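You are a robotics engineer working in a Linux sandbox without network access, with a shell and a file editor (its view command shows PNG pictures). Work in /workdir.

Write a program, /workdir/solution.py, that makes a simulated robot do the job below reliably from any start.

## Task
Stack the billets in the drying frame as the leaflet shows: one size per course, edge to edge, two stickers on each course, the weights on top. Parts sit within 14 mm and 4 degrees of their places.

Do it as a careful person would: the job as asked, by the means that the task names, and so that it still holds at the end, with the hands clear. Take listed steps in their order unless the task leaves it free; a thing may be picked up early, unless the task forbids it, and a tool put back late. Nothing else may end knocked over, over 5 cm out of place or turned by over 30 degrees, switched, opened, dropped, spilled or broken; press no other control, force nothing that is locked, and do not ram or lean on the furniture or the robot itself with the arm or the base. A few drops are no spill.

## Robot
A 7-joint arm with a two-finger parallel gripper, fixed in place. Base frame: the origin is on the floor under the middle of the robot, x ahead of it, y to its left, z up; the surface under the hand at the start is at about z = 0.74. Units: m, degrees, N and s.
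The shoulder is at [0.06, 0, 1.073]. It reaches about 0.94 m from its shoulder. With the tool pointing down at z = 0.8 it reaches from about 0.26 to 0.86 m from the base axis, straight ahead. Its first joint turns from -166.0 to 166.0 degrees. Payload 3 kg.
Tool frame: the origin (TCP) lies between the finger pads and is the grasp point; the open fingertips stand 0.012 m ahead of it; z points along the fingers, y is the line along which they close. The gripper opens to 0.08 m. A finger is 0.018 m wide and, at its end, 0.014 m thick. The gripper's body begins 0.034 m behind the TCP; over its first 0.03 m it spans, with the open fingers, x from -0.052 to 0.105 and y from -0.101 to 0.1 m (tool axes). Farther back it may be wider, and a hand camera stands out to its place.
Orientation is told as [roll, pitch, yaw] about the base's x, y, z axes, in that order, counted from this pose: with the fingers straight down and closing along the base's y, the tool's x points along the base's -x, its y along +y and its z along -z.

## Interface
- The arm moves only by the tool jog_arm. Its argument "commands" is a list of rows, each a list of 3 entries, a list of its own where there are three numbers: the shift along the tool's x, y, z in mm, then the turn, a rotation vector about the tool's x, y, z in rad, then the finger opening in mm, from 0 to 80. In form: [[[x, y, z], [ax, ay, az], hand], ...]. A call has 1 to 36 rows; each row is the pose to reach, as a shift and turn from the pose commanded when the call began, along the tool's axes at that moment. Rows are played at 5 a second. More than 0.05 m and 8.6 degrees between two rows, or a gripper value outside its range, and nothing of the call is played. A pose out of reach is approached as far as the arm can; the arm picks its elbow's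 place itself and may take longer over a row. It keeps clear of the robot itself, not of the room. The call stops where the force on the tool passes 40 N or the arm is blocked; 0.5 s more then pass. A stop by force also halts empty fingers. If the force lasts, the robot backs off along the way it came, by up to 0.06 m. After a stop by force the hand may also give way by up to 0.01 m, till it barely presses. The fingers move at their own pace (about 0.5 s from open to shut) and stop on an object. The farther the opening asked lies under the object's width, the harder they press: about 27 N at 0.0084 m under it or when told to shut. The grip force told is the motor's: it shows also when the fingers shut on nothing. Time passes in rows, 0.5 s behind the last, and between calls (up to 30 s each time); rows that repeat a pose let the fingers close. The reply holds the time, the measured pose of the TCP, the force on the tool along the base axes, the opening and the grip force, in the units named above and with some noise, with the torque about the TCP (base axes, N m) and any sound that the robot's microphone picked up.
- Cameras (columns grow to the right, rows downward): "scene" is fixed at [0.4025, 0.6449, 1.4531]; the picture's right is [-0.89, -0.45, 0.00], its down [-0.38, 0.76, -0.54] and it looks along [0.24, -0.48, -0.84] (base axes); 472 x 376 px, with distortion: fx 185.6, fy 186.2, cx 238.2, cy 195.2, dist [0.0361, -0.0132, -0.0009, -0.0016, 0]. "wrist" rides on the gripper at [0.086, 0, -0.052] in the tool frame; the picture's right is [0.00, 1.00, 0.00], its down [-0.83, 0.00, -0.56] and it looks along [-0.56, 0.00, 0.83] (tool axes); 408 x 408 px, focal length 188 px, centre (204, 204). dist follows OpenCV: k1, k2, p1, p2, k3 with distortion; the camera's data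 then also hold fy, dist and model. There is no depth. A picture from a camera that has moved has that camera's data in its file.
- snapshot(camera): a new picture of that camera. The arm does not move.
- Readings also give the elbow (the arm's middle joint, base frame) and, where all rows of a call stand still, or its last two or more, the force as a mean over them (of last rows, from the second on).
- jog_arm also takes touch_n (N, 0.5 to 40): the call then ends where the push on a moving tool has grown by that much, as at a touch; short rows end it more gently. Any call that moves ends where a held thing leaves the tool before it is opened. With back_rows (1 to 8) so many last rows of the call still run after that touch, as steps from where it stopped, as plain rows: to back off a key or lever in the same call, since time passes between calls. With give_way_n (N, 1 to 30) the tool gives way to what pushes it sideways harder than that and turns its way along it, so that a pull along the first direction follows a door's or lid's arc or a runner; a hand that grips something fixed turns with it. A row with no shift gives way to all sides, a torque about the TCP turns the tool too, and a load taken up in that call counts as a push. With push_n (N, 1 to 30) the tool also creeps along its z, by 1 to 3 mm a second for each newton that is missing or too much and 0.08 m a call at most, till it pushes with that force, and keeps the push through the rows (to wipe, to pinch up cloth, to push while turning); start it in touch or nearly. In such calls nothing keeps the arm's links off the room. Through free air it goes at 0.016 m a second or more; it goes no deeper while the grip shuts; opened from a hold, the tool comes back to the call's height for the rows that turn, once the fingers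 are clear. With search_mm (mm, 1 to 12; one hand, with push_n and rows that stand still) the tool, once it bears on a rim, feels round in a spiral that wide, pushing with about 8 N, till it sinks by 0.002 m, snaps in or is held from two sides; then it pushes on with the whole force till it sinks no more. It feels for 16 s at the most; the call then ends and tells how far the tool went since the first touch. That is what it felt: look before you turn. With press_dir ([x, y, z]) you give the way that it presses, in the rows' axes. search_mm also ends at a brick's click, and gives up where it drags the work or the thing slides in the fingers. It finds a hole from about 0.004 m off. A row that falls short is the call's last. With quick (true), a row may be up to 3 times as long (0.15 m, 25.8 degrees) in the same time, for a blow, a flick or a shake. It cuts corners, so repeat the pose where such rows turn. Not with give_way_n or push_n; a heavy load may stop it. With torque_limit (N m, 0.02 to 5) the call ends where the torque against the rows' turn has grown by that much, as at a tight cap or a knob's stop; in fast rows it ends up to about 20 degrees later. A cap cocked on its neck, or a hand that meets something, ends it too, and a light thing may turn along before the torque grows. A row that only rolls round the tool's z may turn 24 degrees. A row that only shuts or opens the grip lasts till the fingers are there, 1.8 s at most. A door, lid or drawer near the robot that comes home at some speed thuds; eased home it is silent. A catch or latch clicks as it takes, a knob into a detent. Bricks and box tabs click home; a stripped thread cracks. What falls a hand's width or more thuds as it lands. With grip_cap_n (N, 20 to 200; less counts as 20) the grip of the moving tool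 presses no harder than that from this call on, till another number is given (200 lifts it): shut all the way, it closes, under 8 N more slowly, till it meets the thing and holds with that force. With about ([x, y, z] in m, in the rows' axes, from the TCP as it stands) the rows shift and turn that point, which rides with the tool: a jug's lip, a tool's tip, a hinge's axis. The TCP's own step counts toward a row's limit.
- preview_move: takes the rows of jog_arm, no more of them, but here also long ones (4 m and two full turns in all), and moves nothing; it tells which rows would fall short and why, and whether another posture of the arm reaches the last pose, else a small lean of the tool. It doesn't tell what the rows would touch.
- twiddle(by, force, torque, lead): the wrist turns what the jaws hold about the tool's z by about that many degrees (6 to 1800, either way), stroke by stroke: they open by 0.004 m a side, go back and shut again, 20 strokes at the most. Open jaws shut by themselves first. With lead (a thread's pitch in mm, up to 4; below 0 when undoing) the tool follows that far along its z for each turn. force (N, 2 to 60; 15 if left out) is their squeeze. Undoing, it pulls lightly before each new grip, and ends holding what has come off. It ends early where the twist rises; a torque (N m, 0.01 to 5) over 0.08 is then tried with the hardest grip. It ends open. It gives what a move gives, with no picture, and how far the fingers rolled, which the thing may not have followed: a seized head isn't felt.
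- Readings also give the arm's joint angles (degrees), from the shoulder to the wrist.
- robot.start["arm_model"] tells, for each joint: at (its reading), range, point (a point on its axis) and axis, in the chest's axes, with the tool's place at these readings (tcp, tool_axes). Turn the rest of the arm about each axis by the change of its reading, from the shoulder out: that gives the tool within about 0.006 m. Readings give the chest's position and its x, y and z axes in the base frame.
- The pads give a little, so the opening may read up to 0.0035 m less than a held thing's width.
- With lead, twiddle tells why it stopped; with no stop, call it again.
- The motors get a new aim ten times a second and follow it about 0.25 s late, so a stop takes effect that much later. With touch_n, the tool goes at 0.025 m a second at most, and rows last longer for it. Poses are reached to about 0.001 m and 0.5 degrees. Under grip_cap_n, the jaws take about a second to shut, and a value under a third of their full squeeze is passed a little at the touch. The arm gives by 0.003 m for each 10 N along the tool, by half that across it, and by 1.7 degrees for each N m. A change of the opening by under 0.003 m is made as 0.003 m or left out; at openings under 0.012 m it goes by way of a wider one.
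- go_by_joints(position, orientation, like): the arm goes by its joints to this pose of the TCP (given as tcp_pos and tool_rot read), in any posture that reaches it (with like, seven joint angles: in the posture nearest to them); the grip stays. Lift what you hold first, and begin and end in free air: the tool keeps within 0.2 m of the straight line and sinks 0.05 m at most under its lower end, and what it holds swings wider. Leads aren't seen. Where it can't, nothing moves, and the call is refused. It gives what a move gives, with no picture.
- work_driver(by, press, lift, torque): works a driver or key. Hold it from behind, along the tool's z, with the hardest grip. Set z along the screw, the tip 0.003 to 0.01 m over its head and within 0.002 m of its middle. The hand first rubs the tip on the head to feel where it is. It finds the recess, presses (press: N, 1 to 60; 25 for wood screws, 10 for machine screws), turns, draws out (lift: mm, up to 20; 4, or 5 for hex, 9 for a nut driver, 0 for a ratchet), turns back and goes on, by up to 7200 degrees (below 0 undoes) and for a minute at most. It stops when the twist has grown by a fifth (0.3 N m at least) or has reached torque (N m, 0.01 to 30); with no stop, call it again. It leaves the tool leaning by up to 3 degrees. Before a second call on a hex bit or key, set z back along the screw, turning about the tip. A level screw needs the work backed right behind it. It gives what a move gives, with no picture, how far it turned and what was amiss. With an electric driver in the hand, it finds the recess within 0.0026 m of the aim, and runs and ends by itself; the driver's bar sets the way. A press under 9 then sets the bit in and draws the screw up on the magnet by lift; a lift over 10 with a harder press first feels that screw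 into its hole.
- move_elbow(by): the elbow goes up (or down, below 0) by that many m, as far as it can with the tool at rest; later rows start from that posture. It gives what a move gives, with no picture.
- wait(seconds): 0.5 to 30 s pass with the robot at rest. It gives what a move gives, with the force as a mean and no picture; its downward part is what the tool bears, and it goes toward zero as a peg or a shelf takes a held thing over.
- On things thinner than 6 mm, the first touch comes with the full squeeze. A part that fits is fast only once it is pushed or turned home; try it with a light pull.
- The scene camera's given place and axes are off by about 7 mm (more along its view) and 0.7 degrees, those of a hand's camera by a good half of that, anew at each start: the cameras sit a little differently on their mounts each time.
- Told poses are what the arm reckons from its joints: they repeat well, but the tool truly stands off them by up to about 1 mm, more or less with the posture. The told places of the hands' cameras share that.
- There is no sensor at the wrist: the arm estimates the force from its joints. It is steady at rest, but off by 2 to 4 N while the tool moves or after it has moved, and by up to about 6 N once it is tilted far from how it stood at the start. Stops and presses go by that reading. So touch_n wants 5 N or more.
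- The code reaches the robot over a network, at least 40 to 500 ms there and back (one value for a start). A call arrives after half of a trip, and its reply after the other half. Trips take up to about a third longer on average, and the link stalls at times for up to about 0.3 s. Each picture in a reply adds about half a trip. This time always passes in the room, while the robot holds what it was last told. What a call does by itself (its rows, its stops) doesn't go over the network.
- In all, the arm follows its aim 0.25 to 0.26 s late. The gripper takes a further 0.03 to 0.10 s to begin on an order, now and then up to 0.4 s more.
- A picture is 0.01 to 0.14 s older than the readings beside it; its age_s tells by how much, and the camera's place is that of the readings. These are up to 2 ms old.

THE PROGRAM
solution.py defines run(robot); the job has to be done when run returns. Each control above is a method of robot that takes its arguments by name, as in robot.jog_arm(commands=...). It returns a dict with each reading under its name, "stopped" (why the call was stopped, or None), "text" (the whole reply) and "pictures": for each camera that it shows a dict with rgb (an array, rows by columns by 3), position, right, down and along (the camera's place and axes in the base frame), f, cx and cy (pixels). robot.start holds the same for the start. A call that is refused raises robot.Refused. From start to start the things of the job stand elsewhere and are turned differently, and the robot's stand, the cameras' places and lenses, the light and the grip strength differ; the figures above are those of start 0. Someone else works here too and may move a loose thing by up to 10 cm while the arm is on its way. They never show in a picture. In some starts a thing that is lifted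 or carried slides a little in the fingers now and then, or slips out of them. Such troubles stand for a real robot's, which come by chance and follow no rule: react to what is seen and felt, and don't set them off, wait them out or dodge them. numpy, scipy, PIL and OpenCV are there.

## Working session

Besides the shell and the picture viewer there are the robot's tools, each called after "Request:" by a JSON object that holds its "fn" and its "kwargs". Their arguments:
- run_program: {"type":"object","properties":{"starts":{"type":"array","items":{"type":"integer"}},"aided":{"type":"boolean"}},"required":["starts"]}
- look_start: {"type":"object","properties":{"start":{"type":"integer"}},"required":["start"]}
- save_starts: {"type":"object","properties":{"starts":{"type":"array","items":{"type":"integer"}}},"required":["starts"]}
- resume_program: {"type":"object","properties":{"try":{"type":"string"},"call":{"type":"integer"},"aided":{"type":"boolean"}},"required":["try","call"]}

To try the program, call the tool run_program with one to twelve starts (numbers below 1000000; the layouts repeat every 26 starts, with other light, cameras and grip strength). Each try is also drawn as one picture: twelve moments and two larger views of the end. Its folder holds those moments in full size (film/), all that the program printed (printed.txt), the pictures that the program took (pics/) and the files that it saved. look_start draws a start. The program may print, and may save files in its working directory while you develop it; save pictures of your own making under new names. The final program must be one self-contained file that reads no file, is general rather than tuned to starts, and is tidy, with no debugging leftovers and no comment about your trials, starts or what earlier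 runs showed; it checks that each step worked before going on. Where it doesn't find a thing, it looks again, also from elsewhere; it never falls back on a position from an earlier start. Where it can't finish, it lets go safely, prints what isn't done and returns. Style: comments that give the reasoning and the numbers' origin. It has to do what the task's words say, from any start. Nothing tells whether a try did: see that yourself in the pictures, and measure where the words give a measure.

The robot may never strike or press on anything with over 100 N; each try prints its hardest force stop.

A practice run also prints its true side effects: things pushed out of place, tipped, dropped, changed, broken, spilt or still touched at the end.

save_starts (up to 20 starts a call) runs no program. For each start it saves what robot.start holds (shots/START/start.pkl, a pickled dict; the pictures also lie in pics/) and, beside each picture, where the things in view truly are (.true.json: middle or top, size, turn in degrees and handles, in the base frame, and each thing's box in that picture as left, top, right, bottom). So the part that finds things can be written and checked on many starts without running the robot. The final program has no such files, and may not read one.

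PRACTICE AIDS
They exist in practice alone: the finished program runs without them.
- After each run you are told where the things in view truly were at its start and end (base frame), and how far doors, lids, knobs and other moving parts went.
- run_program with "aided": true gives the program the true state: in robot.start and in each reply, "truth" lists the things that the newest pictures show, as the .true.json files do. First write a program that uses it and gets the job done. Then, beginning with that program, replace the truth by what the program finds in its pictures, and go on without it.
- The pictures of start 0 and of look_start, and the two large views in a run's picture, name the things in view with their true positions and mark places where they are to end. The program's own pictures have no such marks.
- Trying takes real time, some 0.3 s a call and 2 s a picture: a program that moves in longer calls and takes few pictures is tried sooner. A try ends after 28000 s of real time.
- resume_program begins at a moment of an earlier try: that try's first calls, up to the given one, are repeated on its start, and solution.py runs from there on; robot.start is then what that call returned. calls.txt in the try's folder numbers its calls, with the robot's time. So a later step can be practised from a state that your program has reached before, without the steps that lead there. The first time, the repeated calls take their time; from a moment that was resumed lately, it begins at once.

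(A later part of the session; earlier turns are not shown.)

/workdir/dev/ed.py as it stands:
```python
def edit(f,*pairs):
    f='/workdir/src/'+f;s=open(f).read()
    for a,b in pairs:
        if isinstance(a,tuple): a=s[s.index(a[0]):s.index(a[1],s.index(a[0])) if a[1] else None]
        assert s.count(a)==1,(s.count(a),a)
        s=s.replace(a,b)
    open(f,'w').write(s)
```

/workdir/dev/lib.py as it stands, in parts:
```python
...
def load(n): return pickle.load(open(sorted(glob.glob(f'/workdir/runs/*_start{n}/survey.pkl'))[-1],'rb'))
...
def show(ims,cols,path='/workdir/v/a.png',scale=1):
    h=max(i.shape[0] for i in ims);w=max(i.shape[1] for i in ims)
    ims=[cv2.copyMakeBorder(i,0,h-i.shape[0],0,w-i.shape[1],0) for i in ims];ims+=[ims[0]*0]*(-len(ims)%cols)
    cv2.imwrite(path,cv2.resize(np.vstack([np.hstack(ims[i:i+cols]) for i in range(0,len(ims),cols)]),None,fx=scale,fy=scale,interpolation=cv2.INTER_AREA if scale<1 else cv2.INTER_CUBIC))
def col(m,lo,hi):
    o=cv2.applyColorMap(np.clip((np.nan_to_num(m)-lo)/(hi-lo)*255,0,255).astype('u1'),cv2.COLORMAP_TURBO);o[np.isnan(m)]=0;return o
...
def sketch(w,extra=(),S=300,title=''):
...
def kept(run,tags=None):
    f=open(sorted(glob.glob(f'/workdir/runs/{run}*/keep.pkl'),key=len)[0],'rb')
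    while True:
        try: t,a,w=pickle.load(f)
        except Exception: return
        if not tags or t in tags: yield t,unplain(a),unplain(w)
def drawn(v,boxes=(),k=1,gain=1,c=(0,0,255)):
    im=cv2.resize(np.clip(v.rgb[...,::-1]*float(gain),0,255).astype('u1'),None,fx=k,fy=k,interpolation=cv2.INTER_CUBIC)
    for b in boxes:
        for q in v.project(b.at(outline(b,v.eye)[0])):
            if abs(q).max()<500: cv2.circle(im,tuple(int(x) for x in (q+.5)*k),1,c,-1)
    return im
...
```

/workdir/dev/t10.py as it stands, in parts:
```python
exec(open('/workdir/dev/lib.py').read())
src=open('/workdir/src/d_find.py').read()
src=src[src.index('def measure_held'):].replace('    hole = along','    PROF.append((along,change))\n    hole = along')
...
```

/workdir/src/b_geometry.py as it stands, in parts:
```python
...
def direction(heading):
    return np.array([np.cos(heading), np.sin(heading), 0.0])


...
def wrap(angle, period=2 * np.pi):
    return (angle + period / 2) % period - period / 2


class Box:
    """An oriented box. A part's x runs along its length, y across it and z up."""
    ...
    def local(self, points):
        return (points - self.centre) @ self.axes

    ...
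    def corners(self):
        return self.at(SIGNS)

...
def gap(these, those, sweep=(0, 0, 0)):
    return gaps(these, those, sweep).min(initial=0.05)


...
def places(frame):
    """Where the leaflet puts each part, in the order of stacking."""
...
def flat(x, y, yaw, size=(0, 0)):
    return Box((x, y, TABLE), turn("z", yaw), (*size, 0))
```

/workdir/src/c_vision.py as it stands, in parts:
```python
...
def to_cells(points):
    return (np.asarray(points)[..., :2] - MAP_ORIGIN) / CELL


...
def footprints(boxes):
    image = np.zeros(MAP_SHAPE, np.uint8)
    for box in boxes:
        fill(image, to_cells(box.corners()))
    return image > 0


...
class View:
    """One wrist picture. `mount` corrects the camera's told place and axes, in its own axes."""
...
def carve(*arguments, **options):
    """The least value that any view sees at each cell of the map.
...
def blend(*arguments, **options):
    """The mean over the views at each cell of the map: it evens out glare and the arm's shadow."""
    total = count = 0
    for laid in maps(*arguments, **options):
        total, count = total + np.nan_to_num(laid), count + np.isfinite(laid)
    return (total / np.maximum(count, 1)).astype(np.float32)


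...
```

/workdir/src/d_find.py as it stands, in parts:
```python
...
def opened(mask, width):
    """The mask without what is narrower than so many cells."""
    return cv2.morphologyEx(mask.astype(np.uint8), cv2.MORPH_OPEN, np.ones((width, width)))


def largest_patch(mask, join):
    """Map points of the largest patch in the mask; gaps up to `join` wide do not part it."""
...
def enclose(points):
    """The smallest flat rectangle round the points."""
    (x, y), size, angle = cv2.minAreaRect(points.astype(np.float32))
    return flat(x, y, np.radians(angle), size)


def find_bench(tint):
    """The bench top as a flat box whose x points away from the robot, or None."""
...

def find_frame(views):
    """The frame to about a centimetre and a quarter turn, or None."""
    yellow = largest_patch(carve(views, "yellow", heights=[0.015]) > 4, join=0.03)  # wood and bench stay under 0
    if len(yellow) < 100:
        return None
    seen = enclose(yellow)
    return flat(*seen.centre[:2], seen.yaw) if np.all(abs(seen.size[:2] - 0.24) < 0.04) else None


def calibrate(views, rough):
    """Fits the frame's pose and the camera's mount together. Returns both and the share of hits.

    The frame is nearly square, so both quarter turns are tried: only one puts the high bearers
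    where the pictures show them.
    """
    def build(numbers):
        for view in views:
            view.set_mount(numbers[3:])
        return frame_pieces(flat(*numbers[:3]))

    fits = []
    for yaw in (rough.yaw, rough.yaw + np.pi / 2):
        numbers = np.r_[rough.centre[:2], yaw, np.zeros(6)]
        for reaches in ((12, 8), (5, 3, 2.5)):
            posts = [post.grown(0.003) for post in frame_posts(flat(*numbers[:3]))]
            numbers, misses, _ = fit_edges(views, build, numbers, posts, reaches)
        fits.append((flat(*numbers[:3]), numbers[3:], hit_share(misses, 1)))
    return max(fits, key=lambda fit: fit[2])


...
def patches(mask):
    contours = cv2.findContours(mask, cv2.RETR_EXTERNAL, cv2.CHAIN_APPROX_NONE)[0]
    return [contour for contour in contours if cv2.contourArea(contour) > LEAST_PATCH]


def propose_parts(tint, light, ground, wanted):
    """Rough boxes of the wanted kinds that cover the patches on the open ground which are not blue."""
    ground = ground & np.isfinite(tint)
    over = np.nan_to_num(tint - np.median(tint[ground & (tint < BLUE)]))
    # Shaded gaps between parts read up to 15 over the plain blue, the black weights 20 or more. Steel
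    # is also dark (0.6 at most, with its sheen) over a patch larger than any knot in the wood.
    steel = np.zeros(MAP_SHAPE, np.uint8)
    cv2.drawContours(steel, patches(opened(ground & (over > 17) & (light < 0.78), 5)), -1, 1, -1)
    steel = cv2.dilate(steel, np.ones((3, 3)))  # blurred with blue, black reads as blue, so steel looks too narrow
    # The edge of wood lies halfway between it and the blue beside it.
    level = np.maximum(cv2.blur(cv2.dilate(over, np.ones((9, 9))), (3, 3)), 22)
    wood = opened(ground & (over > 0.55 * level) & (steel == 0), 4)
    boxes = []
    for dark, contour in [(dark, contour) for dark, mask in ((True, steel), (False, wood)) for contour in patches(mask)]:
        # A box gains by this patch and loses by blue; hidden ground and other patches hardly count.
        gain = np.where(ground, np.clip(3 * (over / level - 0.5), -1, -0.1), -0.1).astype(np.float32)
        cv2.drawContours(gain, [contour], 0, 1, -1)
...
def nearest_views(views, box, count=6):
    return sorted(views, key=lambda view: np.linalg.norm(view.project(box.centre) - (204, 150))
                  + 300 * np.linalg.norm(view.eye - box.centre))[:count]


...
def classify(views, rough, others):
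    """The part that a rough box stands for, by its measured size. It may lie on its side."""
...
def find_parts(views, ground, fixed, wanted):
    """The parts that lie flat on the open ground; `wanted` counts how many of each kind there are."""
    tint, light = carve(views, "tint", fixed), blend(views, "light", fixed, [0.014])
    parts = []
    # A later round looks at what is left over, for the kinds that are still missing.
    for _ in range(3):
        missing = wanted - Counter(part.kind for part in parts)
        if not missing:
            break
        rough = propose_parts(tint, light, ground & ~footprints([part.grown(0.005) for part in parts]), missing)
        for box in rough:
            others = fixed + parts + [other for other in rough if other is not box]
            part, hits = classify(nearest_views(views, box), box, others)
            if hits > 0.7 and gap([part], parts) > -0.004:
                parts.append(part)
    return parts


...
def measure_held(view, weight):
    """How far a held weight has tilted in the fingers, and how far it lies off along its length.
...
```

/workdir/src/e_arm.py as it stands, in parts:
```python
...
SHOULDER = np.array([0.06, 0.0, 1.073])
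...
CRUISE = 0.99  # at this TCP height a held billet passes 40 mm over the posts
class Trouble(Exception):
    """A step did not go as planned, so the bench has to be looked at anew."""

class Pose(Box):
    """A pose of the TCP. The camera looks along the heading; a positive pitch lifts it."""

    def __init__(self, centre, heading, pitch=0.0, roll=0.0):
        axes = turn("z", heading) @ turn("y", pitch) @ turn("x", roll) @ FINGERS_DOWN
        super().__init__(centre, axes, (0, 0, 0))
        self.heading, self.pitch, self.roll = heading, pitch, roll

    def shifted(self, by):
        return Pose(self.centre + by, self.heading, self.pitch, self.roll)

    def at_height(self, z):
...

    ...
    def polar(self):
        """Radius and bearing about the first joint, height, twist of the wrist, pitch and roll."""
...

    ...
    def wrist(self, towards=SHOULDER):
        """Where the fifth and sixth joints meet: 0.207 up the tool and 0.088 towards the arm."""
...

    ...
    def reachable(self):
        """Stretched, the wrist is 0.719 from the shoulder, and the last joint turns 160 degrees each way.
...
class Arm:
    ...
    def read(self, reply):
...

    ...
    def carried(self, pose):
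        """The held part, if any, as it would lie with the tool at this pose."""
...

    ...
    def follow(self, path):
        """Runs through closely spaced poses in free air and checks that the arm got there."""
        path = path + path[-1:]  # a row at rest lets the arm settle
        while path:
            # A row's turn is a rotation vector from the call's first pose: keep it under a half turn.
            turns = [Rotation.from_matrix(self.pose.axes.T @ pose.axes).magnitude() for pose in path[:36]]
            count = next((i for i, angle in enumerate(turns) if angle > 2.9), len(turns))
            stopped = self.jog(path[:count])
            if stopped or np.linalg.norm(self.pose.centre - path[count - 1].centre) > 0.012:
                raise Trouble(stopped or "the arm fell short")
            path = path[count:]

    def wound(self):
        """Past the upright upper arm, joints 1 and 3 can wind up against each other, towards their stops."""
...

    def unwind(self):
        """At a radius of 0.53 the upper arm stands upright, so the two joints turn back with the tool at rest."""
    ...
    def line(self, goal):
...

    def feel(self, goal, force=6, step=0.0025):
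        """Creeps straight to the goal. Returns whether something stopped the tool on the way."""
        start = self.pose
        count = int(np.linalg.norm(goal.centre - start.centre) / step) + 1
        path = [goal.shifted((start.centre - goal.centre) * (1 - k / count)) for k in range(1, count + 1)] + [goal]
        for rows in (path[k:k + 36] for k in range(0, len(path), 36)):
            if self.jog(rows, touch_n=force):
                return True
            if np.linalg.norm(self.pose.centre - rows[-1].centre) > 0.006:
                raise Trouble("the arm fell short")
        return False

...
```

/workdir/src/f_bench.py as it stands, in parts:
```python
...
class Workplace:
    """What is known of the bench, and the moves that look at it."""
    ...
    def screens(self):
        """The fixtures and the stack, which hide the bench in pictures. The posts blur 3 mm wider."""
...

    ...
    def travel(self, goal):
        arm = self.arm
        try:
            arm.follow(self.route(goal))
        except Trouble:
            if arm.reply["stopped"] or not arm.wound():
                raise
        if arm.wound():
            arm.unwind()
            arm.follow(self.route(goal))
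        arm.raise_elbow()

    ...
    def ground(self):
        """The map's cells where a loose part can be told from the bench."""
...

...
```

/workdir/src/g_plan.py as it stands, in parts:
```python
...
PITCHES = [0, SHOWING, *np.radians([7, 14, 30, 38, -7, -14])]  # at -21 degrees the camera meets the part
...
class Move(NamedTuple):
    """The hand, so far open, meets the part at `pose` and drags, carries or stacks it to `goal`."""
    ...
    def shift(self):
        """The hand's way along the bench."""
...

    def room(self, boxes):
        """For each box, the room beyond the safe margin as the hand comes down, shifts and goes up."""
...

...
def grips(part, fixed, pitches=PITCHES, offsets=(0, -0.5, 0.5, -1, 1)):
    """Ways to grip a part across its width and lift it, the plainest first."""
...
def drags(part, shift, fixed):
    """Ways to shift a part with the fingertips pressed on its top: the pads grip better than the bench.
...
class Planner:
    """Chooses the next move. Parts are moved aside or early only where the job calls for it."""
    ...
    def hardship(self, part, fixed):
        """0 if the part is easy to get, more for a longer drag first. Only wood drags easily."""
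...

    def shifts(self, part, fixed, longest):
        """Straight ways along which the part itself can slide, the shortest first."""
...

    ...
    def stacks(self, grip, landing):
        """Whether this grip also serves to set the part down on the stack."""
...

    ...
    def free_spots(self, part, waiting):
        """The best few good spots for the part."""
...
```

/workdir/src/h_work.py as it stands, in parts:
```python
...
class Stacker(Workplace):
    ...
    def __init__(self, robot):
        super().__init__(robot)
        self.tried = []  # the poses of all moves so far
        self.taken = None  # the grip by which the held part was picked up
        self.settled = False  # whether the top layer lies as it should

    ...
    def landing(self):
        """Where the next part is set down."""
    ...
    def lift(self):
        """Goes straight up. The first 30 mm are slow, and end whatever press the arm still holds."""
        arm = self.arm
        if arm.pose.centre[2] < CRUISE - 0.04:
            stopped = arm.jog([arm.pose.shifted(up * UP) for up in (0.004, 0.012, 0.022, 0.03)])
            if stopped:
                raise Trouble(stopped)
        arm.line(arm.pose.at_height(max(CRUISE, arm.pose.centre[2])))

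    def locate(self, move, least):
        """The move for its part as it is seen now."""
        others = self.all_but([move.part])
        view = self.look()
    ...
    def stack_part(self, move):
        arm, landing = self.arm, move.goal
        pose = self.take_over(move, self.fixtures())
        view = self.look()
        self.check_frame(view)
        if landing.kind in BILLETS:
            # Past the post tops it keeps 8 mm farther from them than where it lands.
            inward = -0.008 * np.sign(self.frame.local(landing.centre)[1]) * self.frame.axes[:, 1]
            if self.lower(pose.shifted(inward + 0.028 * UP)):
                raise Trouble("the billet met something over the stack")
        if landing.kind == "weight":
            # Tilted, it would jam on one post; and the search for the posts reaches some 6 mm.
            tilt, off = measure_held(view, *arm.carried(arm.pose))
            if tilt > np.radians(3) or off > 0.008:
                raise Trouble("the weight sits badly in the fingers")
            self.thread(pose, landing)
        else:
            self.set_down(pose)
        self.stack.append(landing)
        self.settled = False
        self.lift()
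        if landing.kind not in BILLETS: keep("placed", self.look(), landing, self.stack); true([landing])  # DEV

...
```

```bash
cd /workdir && cat >> dev/lib.py <<'E'
def pics(run,lo,hi,mount=np.zeros(6)):
    import json,os
    out=[]
    for f in sorted(glob.glob(f'/workdir/runs/{run}/pics/*_wrist.json'),key=lambda f:int(os.path.basename(f).split('_')[0])):
        if lo<=int(os.path.basename(f).split('_')[0])<=hi:
            p=json.load(open(f));p['rgb']=cv2.imread(f[:-4]+'png')[...,::-1].copy();v=View(p,.08,mount);v.rgb=p['rgb'];out.append(v)
    return out
E
cat > dev/t22.py <<'E'
exec(open('/workdir/dev/lib.py').read())
V=pics('033_start37',1,24);print(len(V))
y=carve(V,"yellow",heights=[0.015])
P=largest_patch(y>4,join=.03);s=enclose(P);print(len(P),s.centre,s.size)
c=to_cells(s.centre).astype(int);crop=y[c[1]-150:c[1]+150,c[0]-150:c[0]+150]
near=sorted(V,key=lambda v:np.linalg.norm(v.eye-s.centre))[:2]
show([cv2.resize(col(crop,-10,30),(408,408))]+[drawn(v) for v in near],3)
E
python dev/t22.py; grep "drying frame" -o runs/033_start37/*.txt | head -1
```

```text
9
1635 [0.52355087 0.00160407 0.74      ] [0.24113746 0.12176248 0.        ]
```

View /workdir/v/a.png

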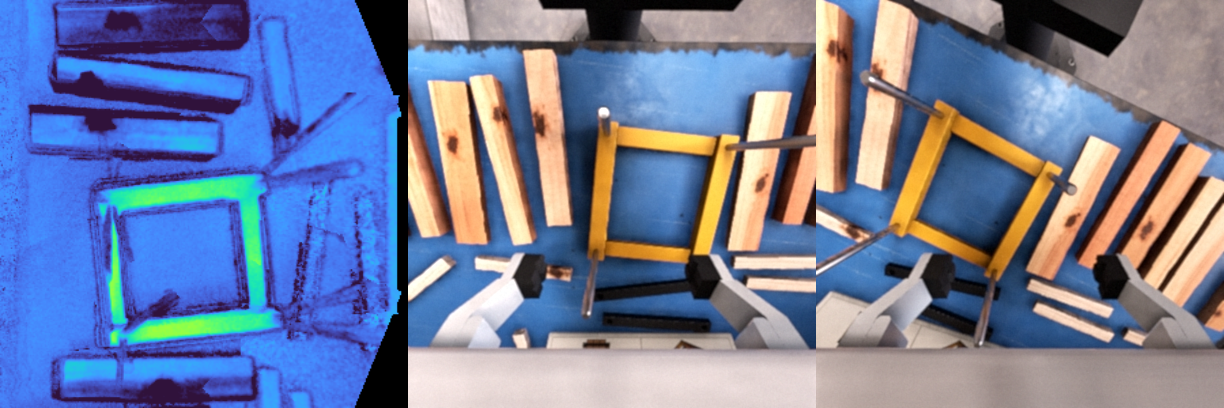

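```bash
cd /workdir && python - <<'E'
exec(open('dev/ed.py').read())
edit('d_find.py',(('def find_frame(','def calibrate'),'''def find_frame(views, bench):
    """The frame to about a centimetre and a quarter turn, or None."""
    on_bench = footprints([bench])
    yellow = blend(views, "yellow", heights=[0.015])
    # The frame, and nothing else, is yellow over 2 % of the bench. Its edge lies at half that level.
    plain, full = np.percentile(yellow[on_bench], (50, 99.3))
    cells = largest_patch(on_bench & (yellow > (plain + full) / 2), join=0.03)
    if len(cells) < 100:
        return None
    seen = enclose(cells)
    return flat(*seen.centre[:2], seen.yaw) if np.all(abs(seen.size[:2] - 0.24) < 0.04) else None


'''))
edit('f_bench.py',('find_frame(views)','find_frame(views, self.bench)'))
E
grep -n find_frame dev/*.py | head; cat > dev/t22.py <<'E'
exec(open('/workdir/dev/lib.py').read())
import os
ims=[]
for d in sorted(glob.glob('runs/029_*')+glob.glob('runs/033_*')):
    r=os.path.basename(d);V=pics(r,1,40)
    V=list(itertools.takewhile(lambda v:abs(v.tool.axes[2,2]+np.cos(.35))<.02,V))[:11]
    b=find_bench(carve(V,'tint'));f=find_frame(V,b);t=next(kept(r))[2][0]
    y=blend(V,"yellow",heights=[0.015]);m=footprints([b]);pl,fu=np.percentile(y[m],(50,99.3));s=enclose(largest_patch(m&(y>(pl+fu)/2),join=.03))
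    print(r,len(V),np.round([pl,fu],1),np.round(s.size[:2]*1e3),None if f is None else (np.round((f.centre-t.centre)[:2]*1e3),round(np.degrees(wrap(f.yaw-t.yaw,np.pi/2)),1)))
    c=to_cells(t.centre).astype(int);ims.append(col(y[c[1]-120:c[1]+120,c[0]-120:c[0]+120],pl-(fu-pl)/2,fu+(fu-pl)/2))
show(ims,6)
E
OMP_NUM_THREADS=1 python dev/t22.py
```

```text
dev/t3.py:6:    r=find_frame(ring);b1=find_bench(carve(ring,'tint'))
029_start1 10 [-0.7 13.9] [235. 246.] (array([2., 0.]), np.float64(0.2))
029_start13 7 [ 0.  12.4] [256. 234.] (array([3., 2.]), np.float64(-0.1))
029_start17 9 [-2.2  9.1] [240. 252.] (array([8., 1.]), np.float64(0.1))
029_start18 8 [ 0.  13.1] [234. 250.] (array([5., 2.]), np.float64(-0.1))
029_start19 11 [-0.9 11.6] [251. 234.] (array([3., 1.]), np.float64(-0.0))
029_start2 8 [-0.4  8.2] [231. 245.] (array([-1.,  7.]), np.float64(-0.3))
029_start24 8 [ 0.  11.5] [251. 240.] (array([6., 5.]), np.float64(0.7))
029_start3 10 [ 0.  12.8] [228. 249.] (array([-4.,  5.]), np.float64(0.1))
029_start4 7 [ 0.  13.8] [245. 232.] (array([-8., -2.]), np.float64(0.2))
029_start5 9 [-1.5 12.9] [249. 235.] (array([ 2., -2.]), np.float64(0.1))
029_start6 8 [ 0.  13.3] [237. 251.] (array([4., 1.]), np.float64(-0.0))
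029_start7 10 [ 0.  13.5] [233. 253.] (array([4., 1.]), np.float64(0.5))
033_start32 8 [ 0.  15.1] [240. 254.] (array([5., 4.]), np.float64(-0.1))
033_start34 10 [-1.4 11.8] [234. 248.] (array([ 1., -1.]), np.float64(-0.0))
033_start35 9 [-0.6 11.4] [249. 235.] (array([ 5., -3.]), np.float64(0.2))
033_start36 11 [ 0. 13.] [239. 252.] (array([ 6., -3.]), np.float64(-0.1))
033_start37 11 [-0.9 10.3] [230. 236.] (array([-7.,  3.]), np.float64(0.5))
033_start40 9 [ 0.  12.7] [236. 247.] (array([0., 3.]), np.float64(0.3))
033_start41 10 [-1.3 11. ] [254. 237.] (array([ 4., -1.]), np.float64(0.4))
033_start42 10 [-1.3 13. ] [254. 228.] (array([-2.,  3.]), np.float64(0.9))
033_start46 11 [-1.8 11.7] [250. 234.] (array([6., 0.]), np.float64(-0.3))
033_start47 8 [ 0.  10.4] [237. 243.] (array([1., 1.]), np.float64(-0.4))
033_start48 8 [ 0.  12.6] [241. 250.] (array([ 4., 10.]), np.float64(-0.3))
033_start51 7 [ 0.  14.2] [234. 242.] (array([-4., -1.]), np.float64(0.2))
```

```bash
cd /workdir && cat > dev/t23.py <<'E'
exec(open('/workdir/dev/lib.py').read())
run,k=sys.argv[1],int(sys.argv[2])
t,(V,before,stack),(frame,bench,leaf,loose)=list(kept(run,['resurvey']))[k]
w=Workplace.__new__(Workplace);w.frame,w.bench,w.leaflet,w.loose,w.stack=frame,bench,leaf,loose,stack
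wanted=Counter(p.kind for p in places(frame)[len(stack):])
tint,light=carve(V,"tint",w.screens()),blend(V,"light",w.screens(),[0.014])
rough=propose_parts(tint,light,w.ground(),wanted)
im=col(tint,-50,40);im[~w.ground()]//=2
for b in rough:
    part,hits=classify(nearest_views(V,b),b,w.screens()+[o for o in rough if o is not b])
    if hits<.85 or part.kind!=b.kind or part.size[2]!=b.size[2]: print(b.kind,np.round(b.centre,3),part.kind,part.size,hits)
    cv2.polylines(im,[cv2.convexHull(np.round(to_cells(b.corners())).astype('i4'))],True,(255,255,255),1)
P=find_parts(V,w.ground(),w.screens(),wanted);print(wanted-Counter(p.kind for p in P))
c=to_cells(bench.corners());lo,hi=np.maximum(c.min(0),0).astype(int),c.max(0).astype(int)
ims=[im[lo[1]:hi[1],lo[0]:hi[0]]]
if len(sys.argv)>3:
    b=Box((*eval(sys.argv[3]),.75),np.eye(3),(0,0,0));ims.append(np.vstack([np.hstack([drawn(v,P) for v in nearest_views(V,b)[i:i+2]]) for i in (0,2)]))
show(ims,2)
E
OMP_NUM_THREADS=1 python dev/t23.py 033_start42 0 .47,.56
```

```text
weight [0.46  0.324 0.747] weight [0.244 0.025 0.014] 0.0
sticker [0.284 0.704 0.748] sticker [0.192 0.025 0.016] 0
square billet [0.451 0.654 0.755] wide billet [0.28  0.058 0.018] 0.28654970760233917
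Counter({'square billet': 1, 'narrow billet': 1})
```

View /workdir/v/a.png

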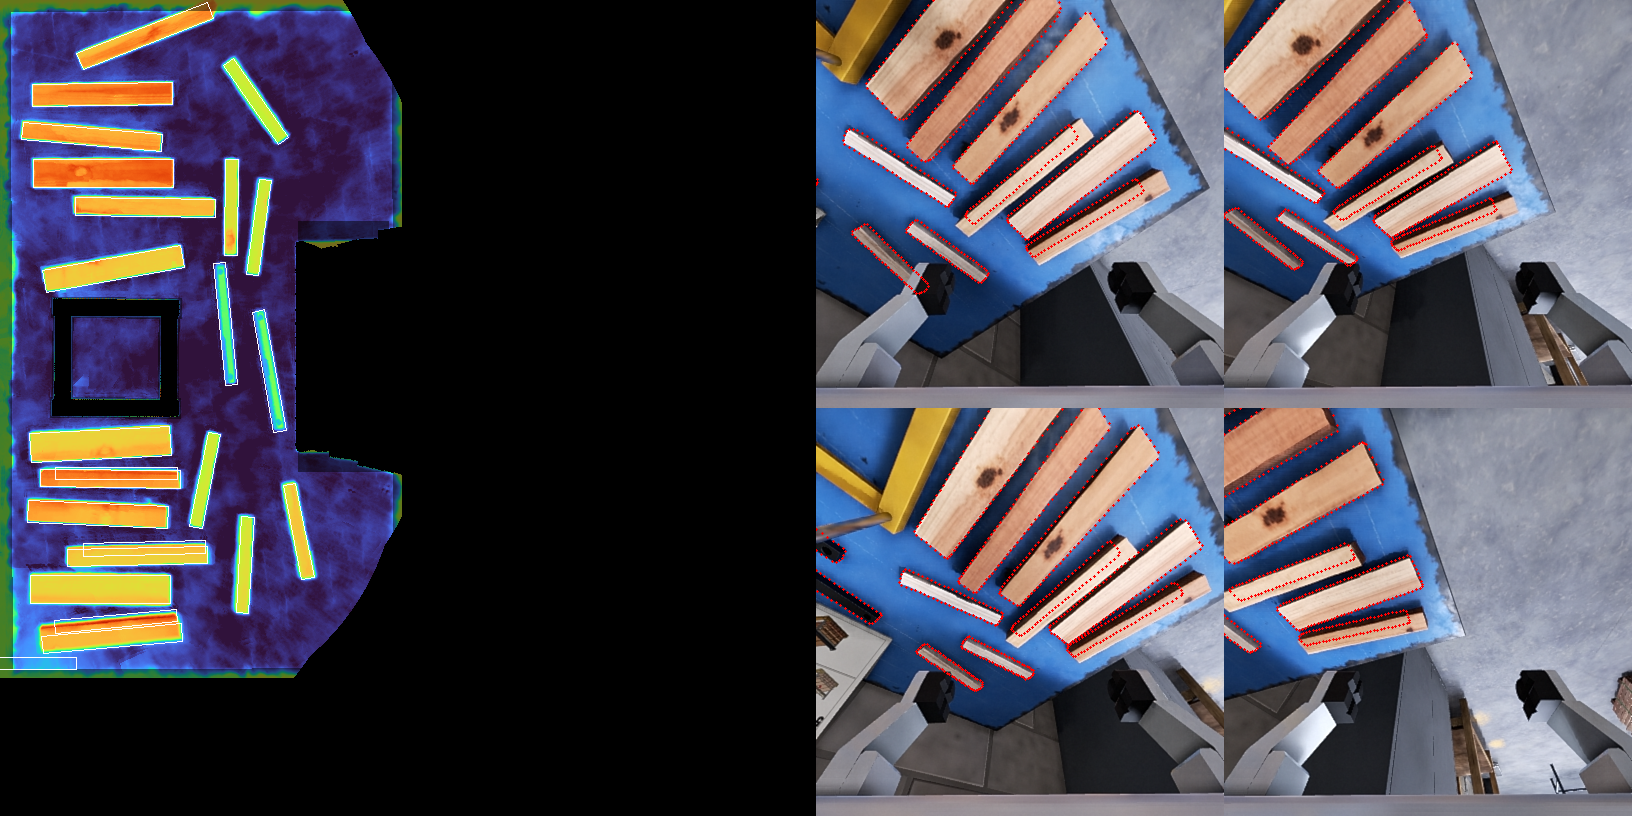

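```bash
cd /workdir && python - <<'E'
exec(open('dev/ed.py').read())
edit('d_find.py',('''    cv2.drawContours(steel, patches(opened(ground & (over > 17) & (light < 0.78), 5)), -1, 1, -1)
''','''    if "weight" in wanted:
        cv2.drawContours(steel, patches(opened(ground & (over > 17) & (light < 0.78), 5)), -1, 1, -1)
'''),
('''    tint, light = carve(views, "tint", fixed), blend(views, "light", fixed, [0.014])
''','''    # Lightness is taken as high as the billets' tops, since their shaded sides are as dark as steel.
    tint, light = carve(views, "tint", fixed), blend(views, "light", fixed, [0.024])
'''),
('''        for box in rough:
            others = fixed + parts + [other for other in rough if other is not box]
            part, hits = classify(nearest_views(views, box), box, others)
            if hits > 0.7 and gap([part], parts) > -0.004:
                parts.append(part)
''','''        fits = [classify(nearest_views(views, box), box, fixed + parts + [b for b in rough if b is not box])
                for box in rough]
        for part, hits in sorted(fits, key=lambda fit: -fit[1]):
            if hits > 0.7 and missing[part.kind] > 0 and gap([part], parts) > -0.004:
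                parts.append(part)
                missing[part.kind] -= 1
'''))
E
sed -i 's/\[0.014\])/[0.024])/' dev/t23.py; OMP_NUM_THREADS=1 python dev/t23.py 033_start42 0 .47,.56; cat dev/regress.py
```

```text
weight [0.473 0.66  0.747] weight [0.244 0.025 0.014] 0.0
weight [0.45  0.578 0.747] weight [0.244 0.025 0.014] 0
weight [0.72  0.488 0.747] weight [0.244 0.025 0.014] 0
weight [0.833 0.452 0.747] weight [0.244 0.025 0.014] 0.7955555555555556
weight [ 0.75  -0.19   0.747] weight [0.244 0.025 0.014] 0.7872860635696821
weight [ 0.733 -0.441  0.747] weight [0.244 0.025 0.014] 0.7457627118644068
sticker [0.284 0.704 0.748] sticker [0.192 0.025 0.016] 0
narrow billet [0.502 0.488 0.752] square billet [0.28  0.035 0.03 ] 1.0
Counter()
exec(open('/workdir/dev/lib.py').read())
from multiprocessing import Pool
def case(a):
    if isinstance(a,int):
        w=world(a);w.stack=[];V=[View(y['pic'],.08,w.mount) for y in load(a)];ref=w.loose
    else:
        t,(V,ref,stack),(frame,bench,leaflet,loose)=first(a[1]+1,kept(a[0],['resurvey']))[-1]
        w=Workplace.__new__(Workplace);w.frame,w.bench,w.leaflet,w.stack=frame,bench,leaflet,stack
    fixed = [post.grown(0.003) for post in frame_posts(w.frame)] + frame_pieces(w.frame) + [w.leaflet] + w.stack
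    wanted = Counter(part.kind for part in places(w.frame)[len(w.stack):])
    P=find_parts(V,w.ground()&~footprints(w.stack),fixed,wanted);got=Counter(p.kind for p in P)
    far=[(p.kind,p.centre[:2].round(3)) for p in P if min(np.linalg.norm(p.centre-q.centre) for q in ref)>.005]
    return (a,dict(wanted-got),dict(got-wanted),far)
if __name__=='__main__':
    C=list(range(26))+[('019_start1',k) for k in (0,1,3)]+[('019_start7',0),('019_start10',0),('018_start0',0)]
    with Pool(2) as p:
        for r in p.imap(case,C):
            if any(r[1:]): print(r)
```

```bash
cd /workdir && python - <<'E'
exec(open('dev/ed.py').read())
edit('d_find.py',('''    # Lightness is taken as high as the billets' tops, since their shaded sides are as dark as steel.
    tint, light = carve(views, "tint", fixed), blend(views, "light", fixed, [0.024])
''','''    tint = carve(views, "tint", fixed)
    # A shaded side is as dark as steel, so lightness is read at the lowest and at the highest tops.
    light = np.maximum(*(blend(views, "light", fixed, [height]) for height in (0.015, 0.028)))
'''))
s=open('dev/t23.py').read()
s=s.replace('blend(V,"light",w.screens(),[0.024])','np.maximum(*(blend(V, "light", w.screens(), [h]) for h in (0.015, 0.028)))')
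open('dev/t23.py','w').write(s)
s=open('dev/regress.py').read()
s=s.replace("('018_start0',0)]","('018_start0',0)]+[(d.split('/')[-1],k) for d in sorted(glob.glob('/workdir/runs/029_*')+glob.glob('/workdir/runs/033_*')) for k,_ in enumerate(kept(d.split('/')[-1],['resurvey']))]")
s=s.replace("w.frame,w.bench,w.leaflet,w.stack=frame,bench,leaflet,stack","w.frame,w.bench,w.leaflet,w.stack=frame,bench,leaflet,stack;ref=list(ref)+list(loose)")
open('dev/regress.py','w').write(s)
E
OMP_NUM_THREADS=1 python dev/t23.py 033_start42 0 .47,.56; time OMP_NUM_THREADS=1 python dev/regress.py
```

```text
sticker [0.284 0.704 0.748] sticker [0.192 0.025 0.016] 0
wide billet [0.448 0.644 0.749] narrow billet [0.28  0.044 0.024] 1.0
narrow billet [0.502 0.488 0.752] square billet [0.28  0.035 0.03 ] 1.0
Counter()
(7, {}, {}, [('sticker', array([0.825, 0.393]))])
(('019_start1', 1), {}, {}, [('weight', array([ 0.717, -0.177]))])
(('019_start1', 3), {}, {}, [('weight', array([ 0.717, -0.177]))])multiprocessing.pool.RemoteTraceback: 
"""
Traceback (most recent call last):
  File "/workdir/dev/regress.py", line 12, in case
    far=[(p.kind,p.centre[:2].round(3)) for p in P if min(np.linalg.norm(p.centre-q.centre) for q in ref)>.005]
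                                                      ~~~^^^^^^^^^^^^^^^^^^^^^^^^^^^^^^^^^^^^^^^^^^^^^^^^
ValueError: min() iterable argument is empty
"""

The above exception was the direct cause of the following exception:

Traceback (most recent call last):
  File "/workdir/dev/regress.py", line 17, in <module>
    for r in p.imap(case,C):
             ~~~~~~^^^^^^^^
ValueError: min() iterable argument is empty

real	2m32.283s
user	4m19.588s
sys	0m22.347s
```

```bash
cd /workdir && sed -i 's/min(np.linalg.norm(p.centre-q.centre) for q in ref)>.005/min([np.linalg.norm(p.centre-q.centre) for q in ref]+[1])>.005/; s/for r in p.imap(case,C):/for r in p.imap(case,C[int(sys.argv[1]) if len(sys.argv)>1 else 0:]):/' dev/regress.py; grep -n "ref=list" dev/regress.py; time OMP_NUM_THREADS=1 python dev/regress.py 29 | cut -c1-250
```

```text
8:        w=Workplace.__new__(Workplace);w.frame,w.bench,w.leaflet,w.stack=frame,bench,leaflet,stack;ref=list(ref)+list(loose)
(('029_start4', 0), {}, {}, [('weight', array([0.476, 0.609]))])
(('033_start42', 0), {}, {}, [('narrow billet', array([0.445, 0.637])), ('square billet', array([0.5  , 0.485]))])
real	1m43.223s
user	2m40.118s
sys	0m27.901s
```

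```bash
cd /workdir && python - <<'E'
exec(open('dev/ed.py').read())
edit('e_arm.py',('''class Pose(Box):''','''class FellShort(Trouble):
    """The arm's joints could not follow."""


class Pose(Box):'''),
('''            if stopped or np.linalg.norm(self.pose.centre - path[count - 1].centre) > 0.012:
                raise Trouble(stopped or "the arm fell short")
''','''            if stopped:
                raise Trouble(stopped)
            if np.linalg.norm(self.pose.centre - path[count - 1].centre) > 0.012:
                raise FellShort("the arm fell short")
'''),
('''                raise Trouble("the arm fell short")
        return False''','''                raise FellShort("the arm fell short")
        return False'''))
edit('f_bench.py',('''        except Trouble:
            if arm.reply["stopped"] or not arm.wound():
                raise
''','''        except FellShort:
            if not arm.wound():
                raise
'''))
edit('h_work.py',('''        arm.line(arm.pose.at_height(max(CRUISE, arm.pose.centre[2])))
''','''        try:
            arm.line(arm.pose.at_height(max(CRUISE, arm.pose.centre[2])))
        except FellShort:
            arm.unwind()
'''),
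('''        self.settled = False  # whether''','''        self.doubts = 0  # how often the picture of a held weight has kept it from being stacked
        self.settled = False  # whether'''),
('''            # Tilted, it would jam on one post; and the search for the posts reaches some 6 mm.
            tilt, off = measure_held(view, *arm.carried(arm.pose))
            if tilt > np.radians(3) or off > 0.008:
                raise Trouble("the weight sits badly in the fingers")
''','''            # A hole jams on its post at a tilt of 12 degrees, and the search for the posts reaches some
            # 6 mm. If a new grip does not cure it, the picture may mislead, and touch has to decide.
            tilt, off = measure_held(view, *arm.carried(arm.pose))
            if (tilt > np.radians(6) or off > 0.008) and self.doubts < 2:
                self.doubts += 1
                raise Trouble("the weight sits badly in the fingers")
            self.doubts = 0
'''))
E
OMP_NUM_THREADS=1 timeout 560 python dev/sim.py "[0]" "list(range(26))" 2>&1 | cut -c1-200 | tail -30
```

```text
0/0 ok Q cG dG 55/12 Q cG QQ cG dW 30/12 QssNNN dN 29/12 NssWW cW Ws ds 55/12 sGG (40s max 10)
1/0 ok Q cG cs dG 80/12 Q cG QQQssNNN cG dN 54/12 NssWW cG dW 30/25 WssGG (46s max 7)
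2/0 ok QQQQ cN dQ 80/25 QssNNN dN 30/12 Nss dG 30/12 cG ds 80/25 WW dW 30/12 WssG dG 29/-12 G (57s max 5)
3/0 ok Q dW 54/12 Q cN cW QQ cG QssNNNNssWWWs ds 29/25 sG dG 55/12 G (39s max 5)
4/0 ok QQ cN cW QQQssNNNN ds 30/12 ssWWW ds 80/25 s ds 55/25 sG dG 55/0 G (22s max 3)
5/0 ok QQ cG QQ cs dG 55/12 QssNNN cG dN 55/12 Nss cG WW cG dW 55/38 WssGG (45s max 7)
6/0 FAIL Q cG dG 54/0 cG Q cN QQ dQ 130/12 QssNNNNs ds 29/-12 sWW cG dW 54/-12 W ds 30/12 s (217s max 16)
7/0 ok QQ cN cW QQQssNNNNs ds 105/-28 sWWW ds 30/-12 s ds 80/25 sG dG 55/12 G (21s max 3)
8/0 ok Q cG Q dG 54/12 cG QQQssNNN dN 55/12 NssWW cG dW 30/25 WssGG (27s max 5)
9/0 ok Q cG dG 80/12 Q cG QQQssNNN cG dN 54/-12 NssWW dW 29/25 Ws ds 55/12 sGG (43s max 7)
10/0 ok  dG 155/12 QQ cG QQQssNNNNssWW dW 55/38 W ds 54/12 s ds 55/12 sGG (21s max 6)
11/0 ok  cQ cW QQQQ cG dG 79/12 cG QssNNNNssWWW ds 104/12 s ds 80/25 sGG (34s max 6)
12/0 ok  cs cN Q cs cW QQQ cG dQ 30/12 QssNNNNssWWWssG dG 80/12 G (51s max 9)
13/0 ok  cs ds 30/-28 QQ cN dW 30/12 Q cW Q cQ QssNNNN ds 80/25 s ds 29/-12 sWWW ds 80/-28 s ds 80/25 sG dG 30/12 G (55s max 6)
14/0 ok Q cG QQQQssNNN cG dN 54/12 Ns ds 104/-12 sWWWs ds 80/25 sG cG G (24s max 3)
15/0 ok Q cQ cW QQQ cs dG 80/12 cG dG 80/12 cG QssNNNNssWWWssGG (33s max 6)
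16/0 ok Q dW 30/12 Q dN 29/12 cW QQ cN QssNNNNs ds 30/12 sWWW ds 54/12 s ds 104/38 s dG 80/12 G dG 55/12 G (31s max 3)
17/0 ok Q cG QQQ dQ 29/12 QssNNN dN 55/12 NssWW dW 30/25 W ds 80/25 s ds 79/-28 s dG 80/12 GG (43s max 3)
18/0 ok QQ cN dW 30/12 Q cW QQ^208ssNNNN^208ssWWW^208s ds 55/12 sGG (8s max 1)
19/0 ok  cQ cN QQQQQssNNNNssWW dW 30/25 WssG dG 54/12 G (21s max 3)
20/0 ok QQ cG QQQssNNN cG dN 29/12 NssWW dW 54/38 Wss dG 104/12 GG (37s max 4)
21/0 ok  cG dG 30/0 QQ cG QQQssNNN dN 54/12 NssWW cW W ds 54/-12 s ds 79/25 sGG (33s max 6)
22/0 ok QQ cG QQQssNNN dN 54/12 NssWW dW 180/-12 W ds 54/-28 s ds 105/25 sG dG 55/0 G (39s max 6)
23/0 ok QQQQQssNNN dN 54/-12 NssWW dW 54/25 WssG dG 55/12 G (28s max 2)
24/0 ok  cG dG 30/0 cs ds 30/38 QQ dG 30/25 cG QQQssNN dN 55/12 N dN 54/12 NssWW dW 54/25 Ws ds 79/25 sGG (46s max 11)
25/0 ok  cG QQQQQssNNN dN 54/12 NssWW dW 55/38 W ds 54/12 s ds 79/25 sG dG 30/12 G (38s max 2)
1 failed
```

```bash
cd /workdir && cat dev/sim.py
```

```text
exec(open('/workdir/dev/lib.py').read())
from multiprocessing import Pool
AB={'square billet':'Q','narrow billet':'N','wide billet':'W','sticker':'s','weight':'G'}
def landing_of(w): return w.landing()
def sim(a):
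    n,seed=a;rng=np.random.default_rng(seed*100+n)
    w=world(n,Stacker);w.stack=[];log='';t0=time.time();tmax=0;left=3 if seed else 0
    if w.frame.axes[:,1]@(w.bench.axes[:,0])<0: w.frame=flat(*w.frame.centre[:2],w.frame.yaw+np.pi)
    for it in range(45):
        if len(w.stack)==20: break
        t=time.time();m=Planner(w).next_move(landing_of(w),[]);tmax=max(tmax,time.time()-t)
        if m is None: break
        if left and rng.random()<.15:
            for _ in range(50):
                q=Box.lying(*(m.part.centre+direction(rng.random()*6.3)*rng.uniform(.04,.1))[:2],m.part.yaw+rng.normal()*.1,m.part.size,m.part.kind)
                if w.holds(q) and gap([q],[o for o in w.loose if o is not m.part]+w.fixtures()+w.stack)>0 and np.hypot(*(q.centre-SHOULDER)[:2])<.88:
                    w.loose[w.loose.index(m.part)]=q;log+='!';left-=1;break
            continue
        w.loose.remove(m.part)
        if m.action=='stack':
            w.stack.append(m.goal);log+=AB[m.part.kind]
            def push(parts,shift):
                global PL
                if np.linalg.norm(shift)<.002: return
                ms=list(pushes(parts[0],shift,w.room()+frame_posts(w.frame)))
                PL+='NOPUSH' if not ms else '^%.0f'%(max(x.pose.fold() for x in ms)*1e3) if max(x.pose.fold() for x in ms)<.215 else ''
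                w.stack=[p.shifted(shift) if p in parts else p for p in w.stack]
            global PL;PL='';w.push=push;w.inspect_course=lambda k:None;w.settle();log+=PL;del w.push,w.inspect_course
        else: w.loose.append(m.goal);log+=' %s%s '%({'drag':'d','carry':'c'}[m.action],AB[m.part.kind])+('' if m.action=="carry" else '%d/%d '%(1e3*np.linalg.norm(m.goal.centre-m.part.centre),np.degrees(m.pose.pitch)))
    ok=len(w.stack)==20
    return ok,'%d/%d %s %s (%.0fs max %.0f)'%(n,seed,'ok' if ok else 'FAIL',log.replace('  ',' '),time.time()-t0,tmax),sketch(w,[(b,(0,0,255)) for b in w.stack],S=260,title='%d/%d'%a),w
if __name__=='__main__':
    seeds=eval(sys.argv[1]);ns=eval(sys.argv[2]) if len(sys.argv)>2 else range(26);bad=[]
    with Pool(2) as p:
        for ok,s,im,w in p.imap(sim,[(n,k) for k in seeds for n in ns]):
            if not ok or len(seeds)==1: print(s,flush=True)
            if not ok: bad.append(im);pickle.dump(w,open('/tmp/fail%s.pkl'%s.split()[0].replace('/','_'),'wb'))
    print(len(bad),'failed')
    if bad: show(bad[:12],4)
```

```bash
cd /workdir && cat > dev/t24.py <<'E'
exec(open('/workdir/dev/lib.py').read())
w=pickle.load(open(sys.argv[1],'rb'));print(len(w.stack),[(p.kind,p.centre.round(3)) for p in w.loose])
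P=Planner(w);L=w.landing();print('landing',L.centre,L.kind)
for p in w.loose:
    G=list(grips(p,P.now));print(p.kind,len(G),[(round(np.degrees(g.pose.pitch)),bool(P.stacks(g,L))) for g in G][:30],P.hardship(p,P.now),len(P.free_spots(p,())))
show([sketch(w,[(b,(0,0,255)) for b in w.stack],S=500)],1)
E
OMP_NUM_THREADS=1 python dev/t24.py /tmp/fail6_0.pkl
```

```text
17 [('sticker', array([0.791, 0.407, 0.748])), ('weight', array([0.314, 0.609, 0.747])), ('weight', array([ 0.5  , -0.016,  0.747]))]
landing [0.57893682 0.35293136 0.882     ] sticker
sticker 0 [] 3 12
weight 40 [(0, False), (0, False), (0, False), (7, False), (-7, False), (0, False), (0, False), (7, False), (-7, False), (7, False), (-7, False), (14, False), (-14, False), (7, False), (-7, False), (7, False), (-7, False), (14, False), (-14, False), (14, False), (-14, False), (22, True), (14, False), (-14, False), (14, False), (-14, False), (22, True), (22, False), (30, True), (22, False)] 0 12
weight 80 [(0, False), (0, False), (0, False), (0, False), (0, False), (0, False), (7, False), (7, False), (-7, False), (-7, False), (0, False), (0, False), (0, False), (0, False), (7, False), (7, False), (-7, False), (-7, False), (7, False), (7, False), (-7, False), (-7, False), (14, False), (14, False), (-14, False), (-14, False), (7, False), (7, False), (-7, False), (-7, False)] 0 12
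```

View /workdir/v/a.png

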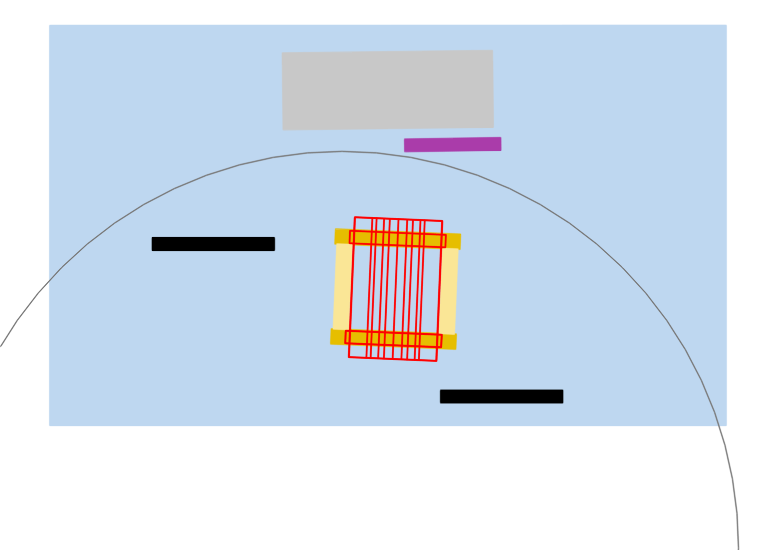

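```bash
cd /workdir && cat > dev/t25.py <<'E'
exec(open('/workdir/dev/lib.py').read())
w=pickle.load(open(sys.argv[1],'rb'));P=Planner(w);p=w.loose[0]
names=['wall']*3+['leaf']+['post']*4+['piece']*4+['stack']*20
rows=[]
def possible(self,fixed):
    ends = (self.pose, self.pose.at_height(CRUISE), self.pose.shifted(self.shift))
    r=self.room(fixed);rows.append((min(r.min(),.713-np.linalg.norm(self.pose.wrist()-SHOULDER)),all(q.reachable() for q in ends),names[r.argmin()],r.min(),np.linalg.norm(self.pose.wrist()-SHOULDER),np.degrees([self.pose.pitch,self.pose.polar()[3]]).round(),self.opening,p.local(self.pose.centre)[:2].round(3),(self.shift@p.axes).round(3)[:2],r[4:8].min().round(4),r[3].round(4)));return False
Move.possible=possible
for s in P.shifts(p,P.now,.06): list(drags(p,s,P.now))
for r in sorted(rows,key=lambda r:-r[0])[:25]: print(*[np.round(x,4) if isinstance(x,float) else x for x in r])
E
OMP_NUM_THREADS=1 python dev/t25.py /tmp/fail6_0.pkl
```

```text
0.0059 False post 0.0087 0.7071 [-12.  11.] 0 [-0.071  0.006] [0.03 0.  ] 0.0087 0.0216
0.0059 True stack 0.0206 0.7071 [-12.  11.] 0 [-0.071  0.006] [-0.03 -0.  ] 0.0223 0.0217
0.0059 True post 0.0191 0.7071 [-12.  11.] 0 [-0.071  0.006] [-0.055 -0.   ] 0.0191 0.0217
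0.0037 False post 0.0037 0.7071 [-12.  11.] 0 [-0.071  0.006] [0.055 0.   ] 0.0037 0.0215
-0.0014 False post 0.0019 0.7144 [-12.  14.] 0.08 [-0.03   0.004] [0.021 0.021] 0.0019 0.0049
-0.0014 False leaf 0.005 0.7144 [-12.  14.] 0.08 [-0.03   0.004] [-0.021  0.021] 0.0069 0.005
-0.0034 False post 0.0033 0.7164 [-12.  14.] 0.08 [-0.03   0.006] [0.03 0.  ] 0.0033 0.0214
-0.0034 False post 0.0091 0.7164 [-12.  14.] 0.08 [-0.03   0.006] [-0.03 -0.  ] 0.0091 0.0215
-0.0034 False post 0.0034 0.7164 [-12.  14.] 0.08 [-0.03   0.006] [0.055 0.   ] 0.0034 0.0213
-0.0034 False post 0.0091 0.7164 [-12.  14.] 0.08 [-0.03   0.006] [-0.055 -0.   ] 0.0091 0.0215
-0.0054 False stack 0.0044 0.7184 [-12.  14.] 0.08 [-0.03   0.008] [-0.021 -0.021] 0.0071 0.0196
-0.0057 True stack -0.0057 0.6982 [-28.  56.] 0 [-0.072  0.001] [-0.03 -0.  ] 0.0042 -0.0052
-0.0059 False post -0.0059 0.7147 [ 25. 201.] 0 [0.071 0.003] [0.03 0.  ] -0.0059 0.0094
-0.0063 True stack -0.0063 0.6982 [-28.  56.] 0 [-0.072  0.001] [-0.055 -0.   ] 0.0042 -0.0052
-0.0071 False leaf -0.0071 0.7017 [  25. -124.] 0 [-0.073  0.002] [-0.055 -0.   ] 0.0091 -0.0071
-0.0071 False leaf -0.0071 0.7017 [  25. -124.] 0 [-0.073  0.002] [-0.03 -0.  ] 0.0091 -0.0071
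-0.0078 False post -0.0078 0.7193 [-12.  14.] 0.08 [-0.03   0.009] [ 0.   -0.03] -0.0078 0.0189
-0.008 False post -0.008 0.7147 [ 25. 201.] 0 [0.071 0.003] [0.055 0.   ] -0.008 0.0094
-0.0088 False post -0.0088 0.7184 [-12.  14.] 0.08 [-0.03   0.008] [ 0.021 -0.021] -0.0088 0.0196
-0.0094 False post -0.0094 0.7087 [-28.  21.] 0 [0.071 0.002] [0.03 0.  ] -0.0094 0.0253
-0.0095 False post 0.0026 0.7225 [-12.  16.] 0.08 [0.    0.004] [0.021 0.021] 0.0026 0.0048
-0.0095 False post 0.0021 0.7225 [-12.  16.] 0.08 [0.    0.004] [-0.021  0.021] 0.0021 0.0049
-0.0106 False post -0.0106 0.7017 [  25. -124.] 0 [-0.073  0.002] [0.03 0.  ] -0.0106 -0.0072
-0.0106 False post -0.0106 0.7017 [  25. -124.] 0 [-0.073  0.002] [0.055 0.   ] -0.0106 -0.0072
-0.0106 False post -0.0106 0.7184 [-12.  14.] 0.08 [-0.03   0.008] [ 0.039 -0.039] -0.0106 0.0196
```

```bash
cd /workdir && cat > dev/t26.py <<'E'
exec(open('/workdir/dev/lib.py').read())
w=pickle.load(open(sys.argv[1],'rb'));P=Planner(w);p=w.loose[0]
for y in np.arange(0.0,-.11,-.025):
    s=''
    for x in np.arange(.1,-.31,-.025):
        q=p.shifted(p.axes@(x,y,0));a=any(grips(q,P.now,PITCHES[:3],[0]));b=any(grips(q,P.now))
        d=[any(drags(q,.03*direction(q.yaw+np.radians(k)),P.now)) for k in (180,-90)]
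        s+=('G' if a else 'g' if b else '.')+('>' if d[0] else ' ')+('v' if d[1] else ' ')+' '
    print('%.3f'%y,s)
E
OMP_NUM_THREADS=1 python dev/t26.py /tmp/fail6_0.pkl
```

```text
0.000 .   .   .   .>  .>  .>  .>  .>  .>  .>  .>  .>  .>  .>  .>  .>v .>v 
-0.025 .   .   .>  .>  .>  .>  .>  .>  .>  .>  .>  .>  .>  .>v .>v .>v g>v 
-0.050 g   .>  g>  .>  .>  g>v .>v .>v .>v .>v .>  g>  g>  G>  G>  G>v G>v 
-0.075 g>  g>  .>  G>  g>  g>  .>  .>  .>  .>  .>  g>  g>  g>v G>v G>v G>v 
-0.100 g>  G>  G>  G   g>  g   g   .   .   .   .   g>  g>  g>  G>  G>  G>v 
```

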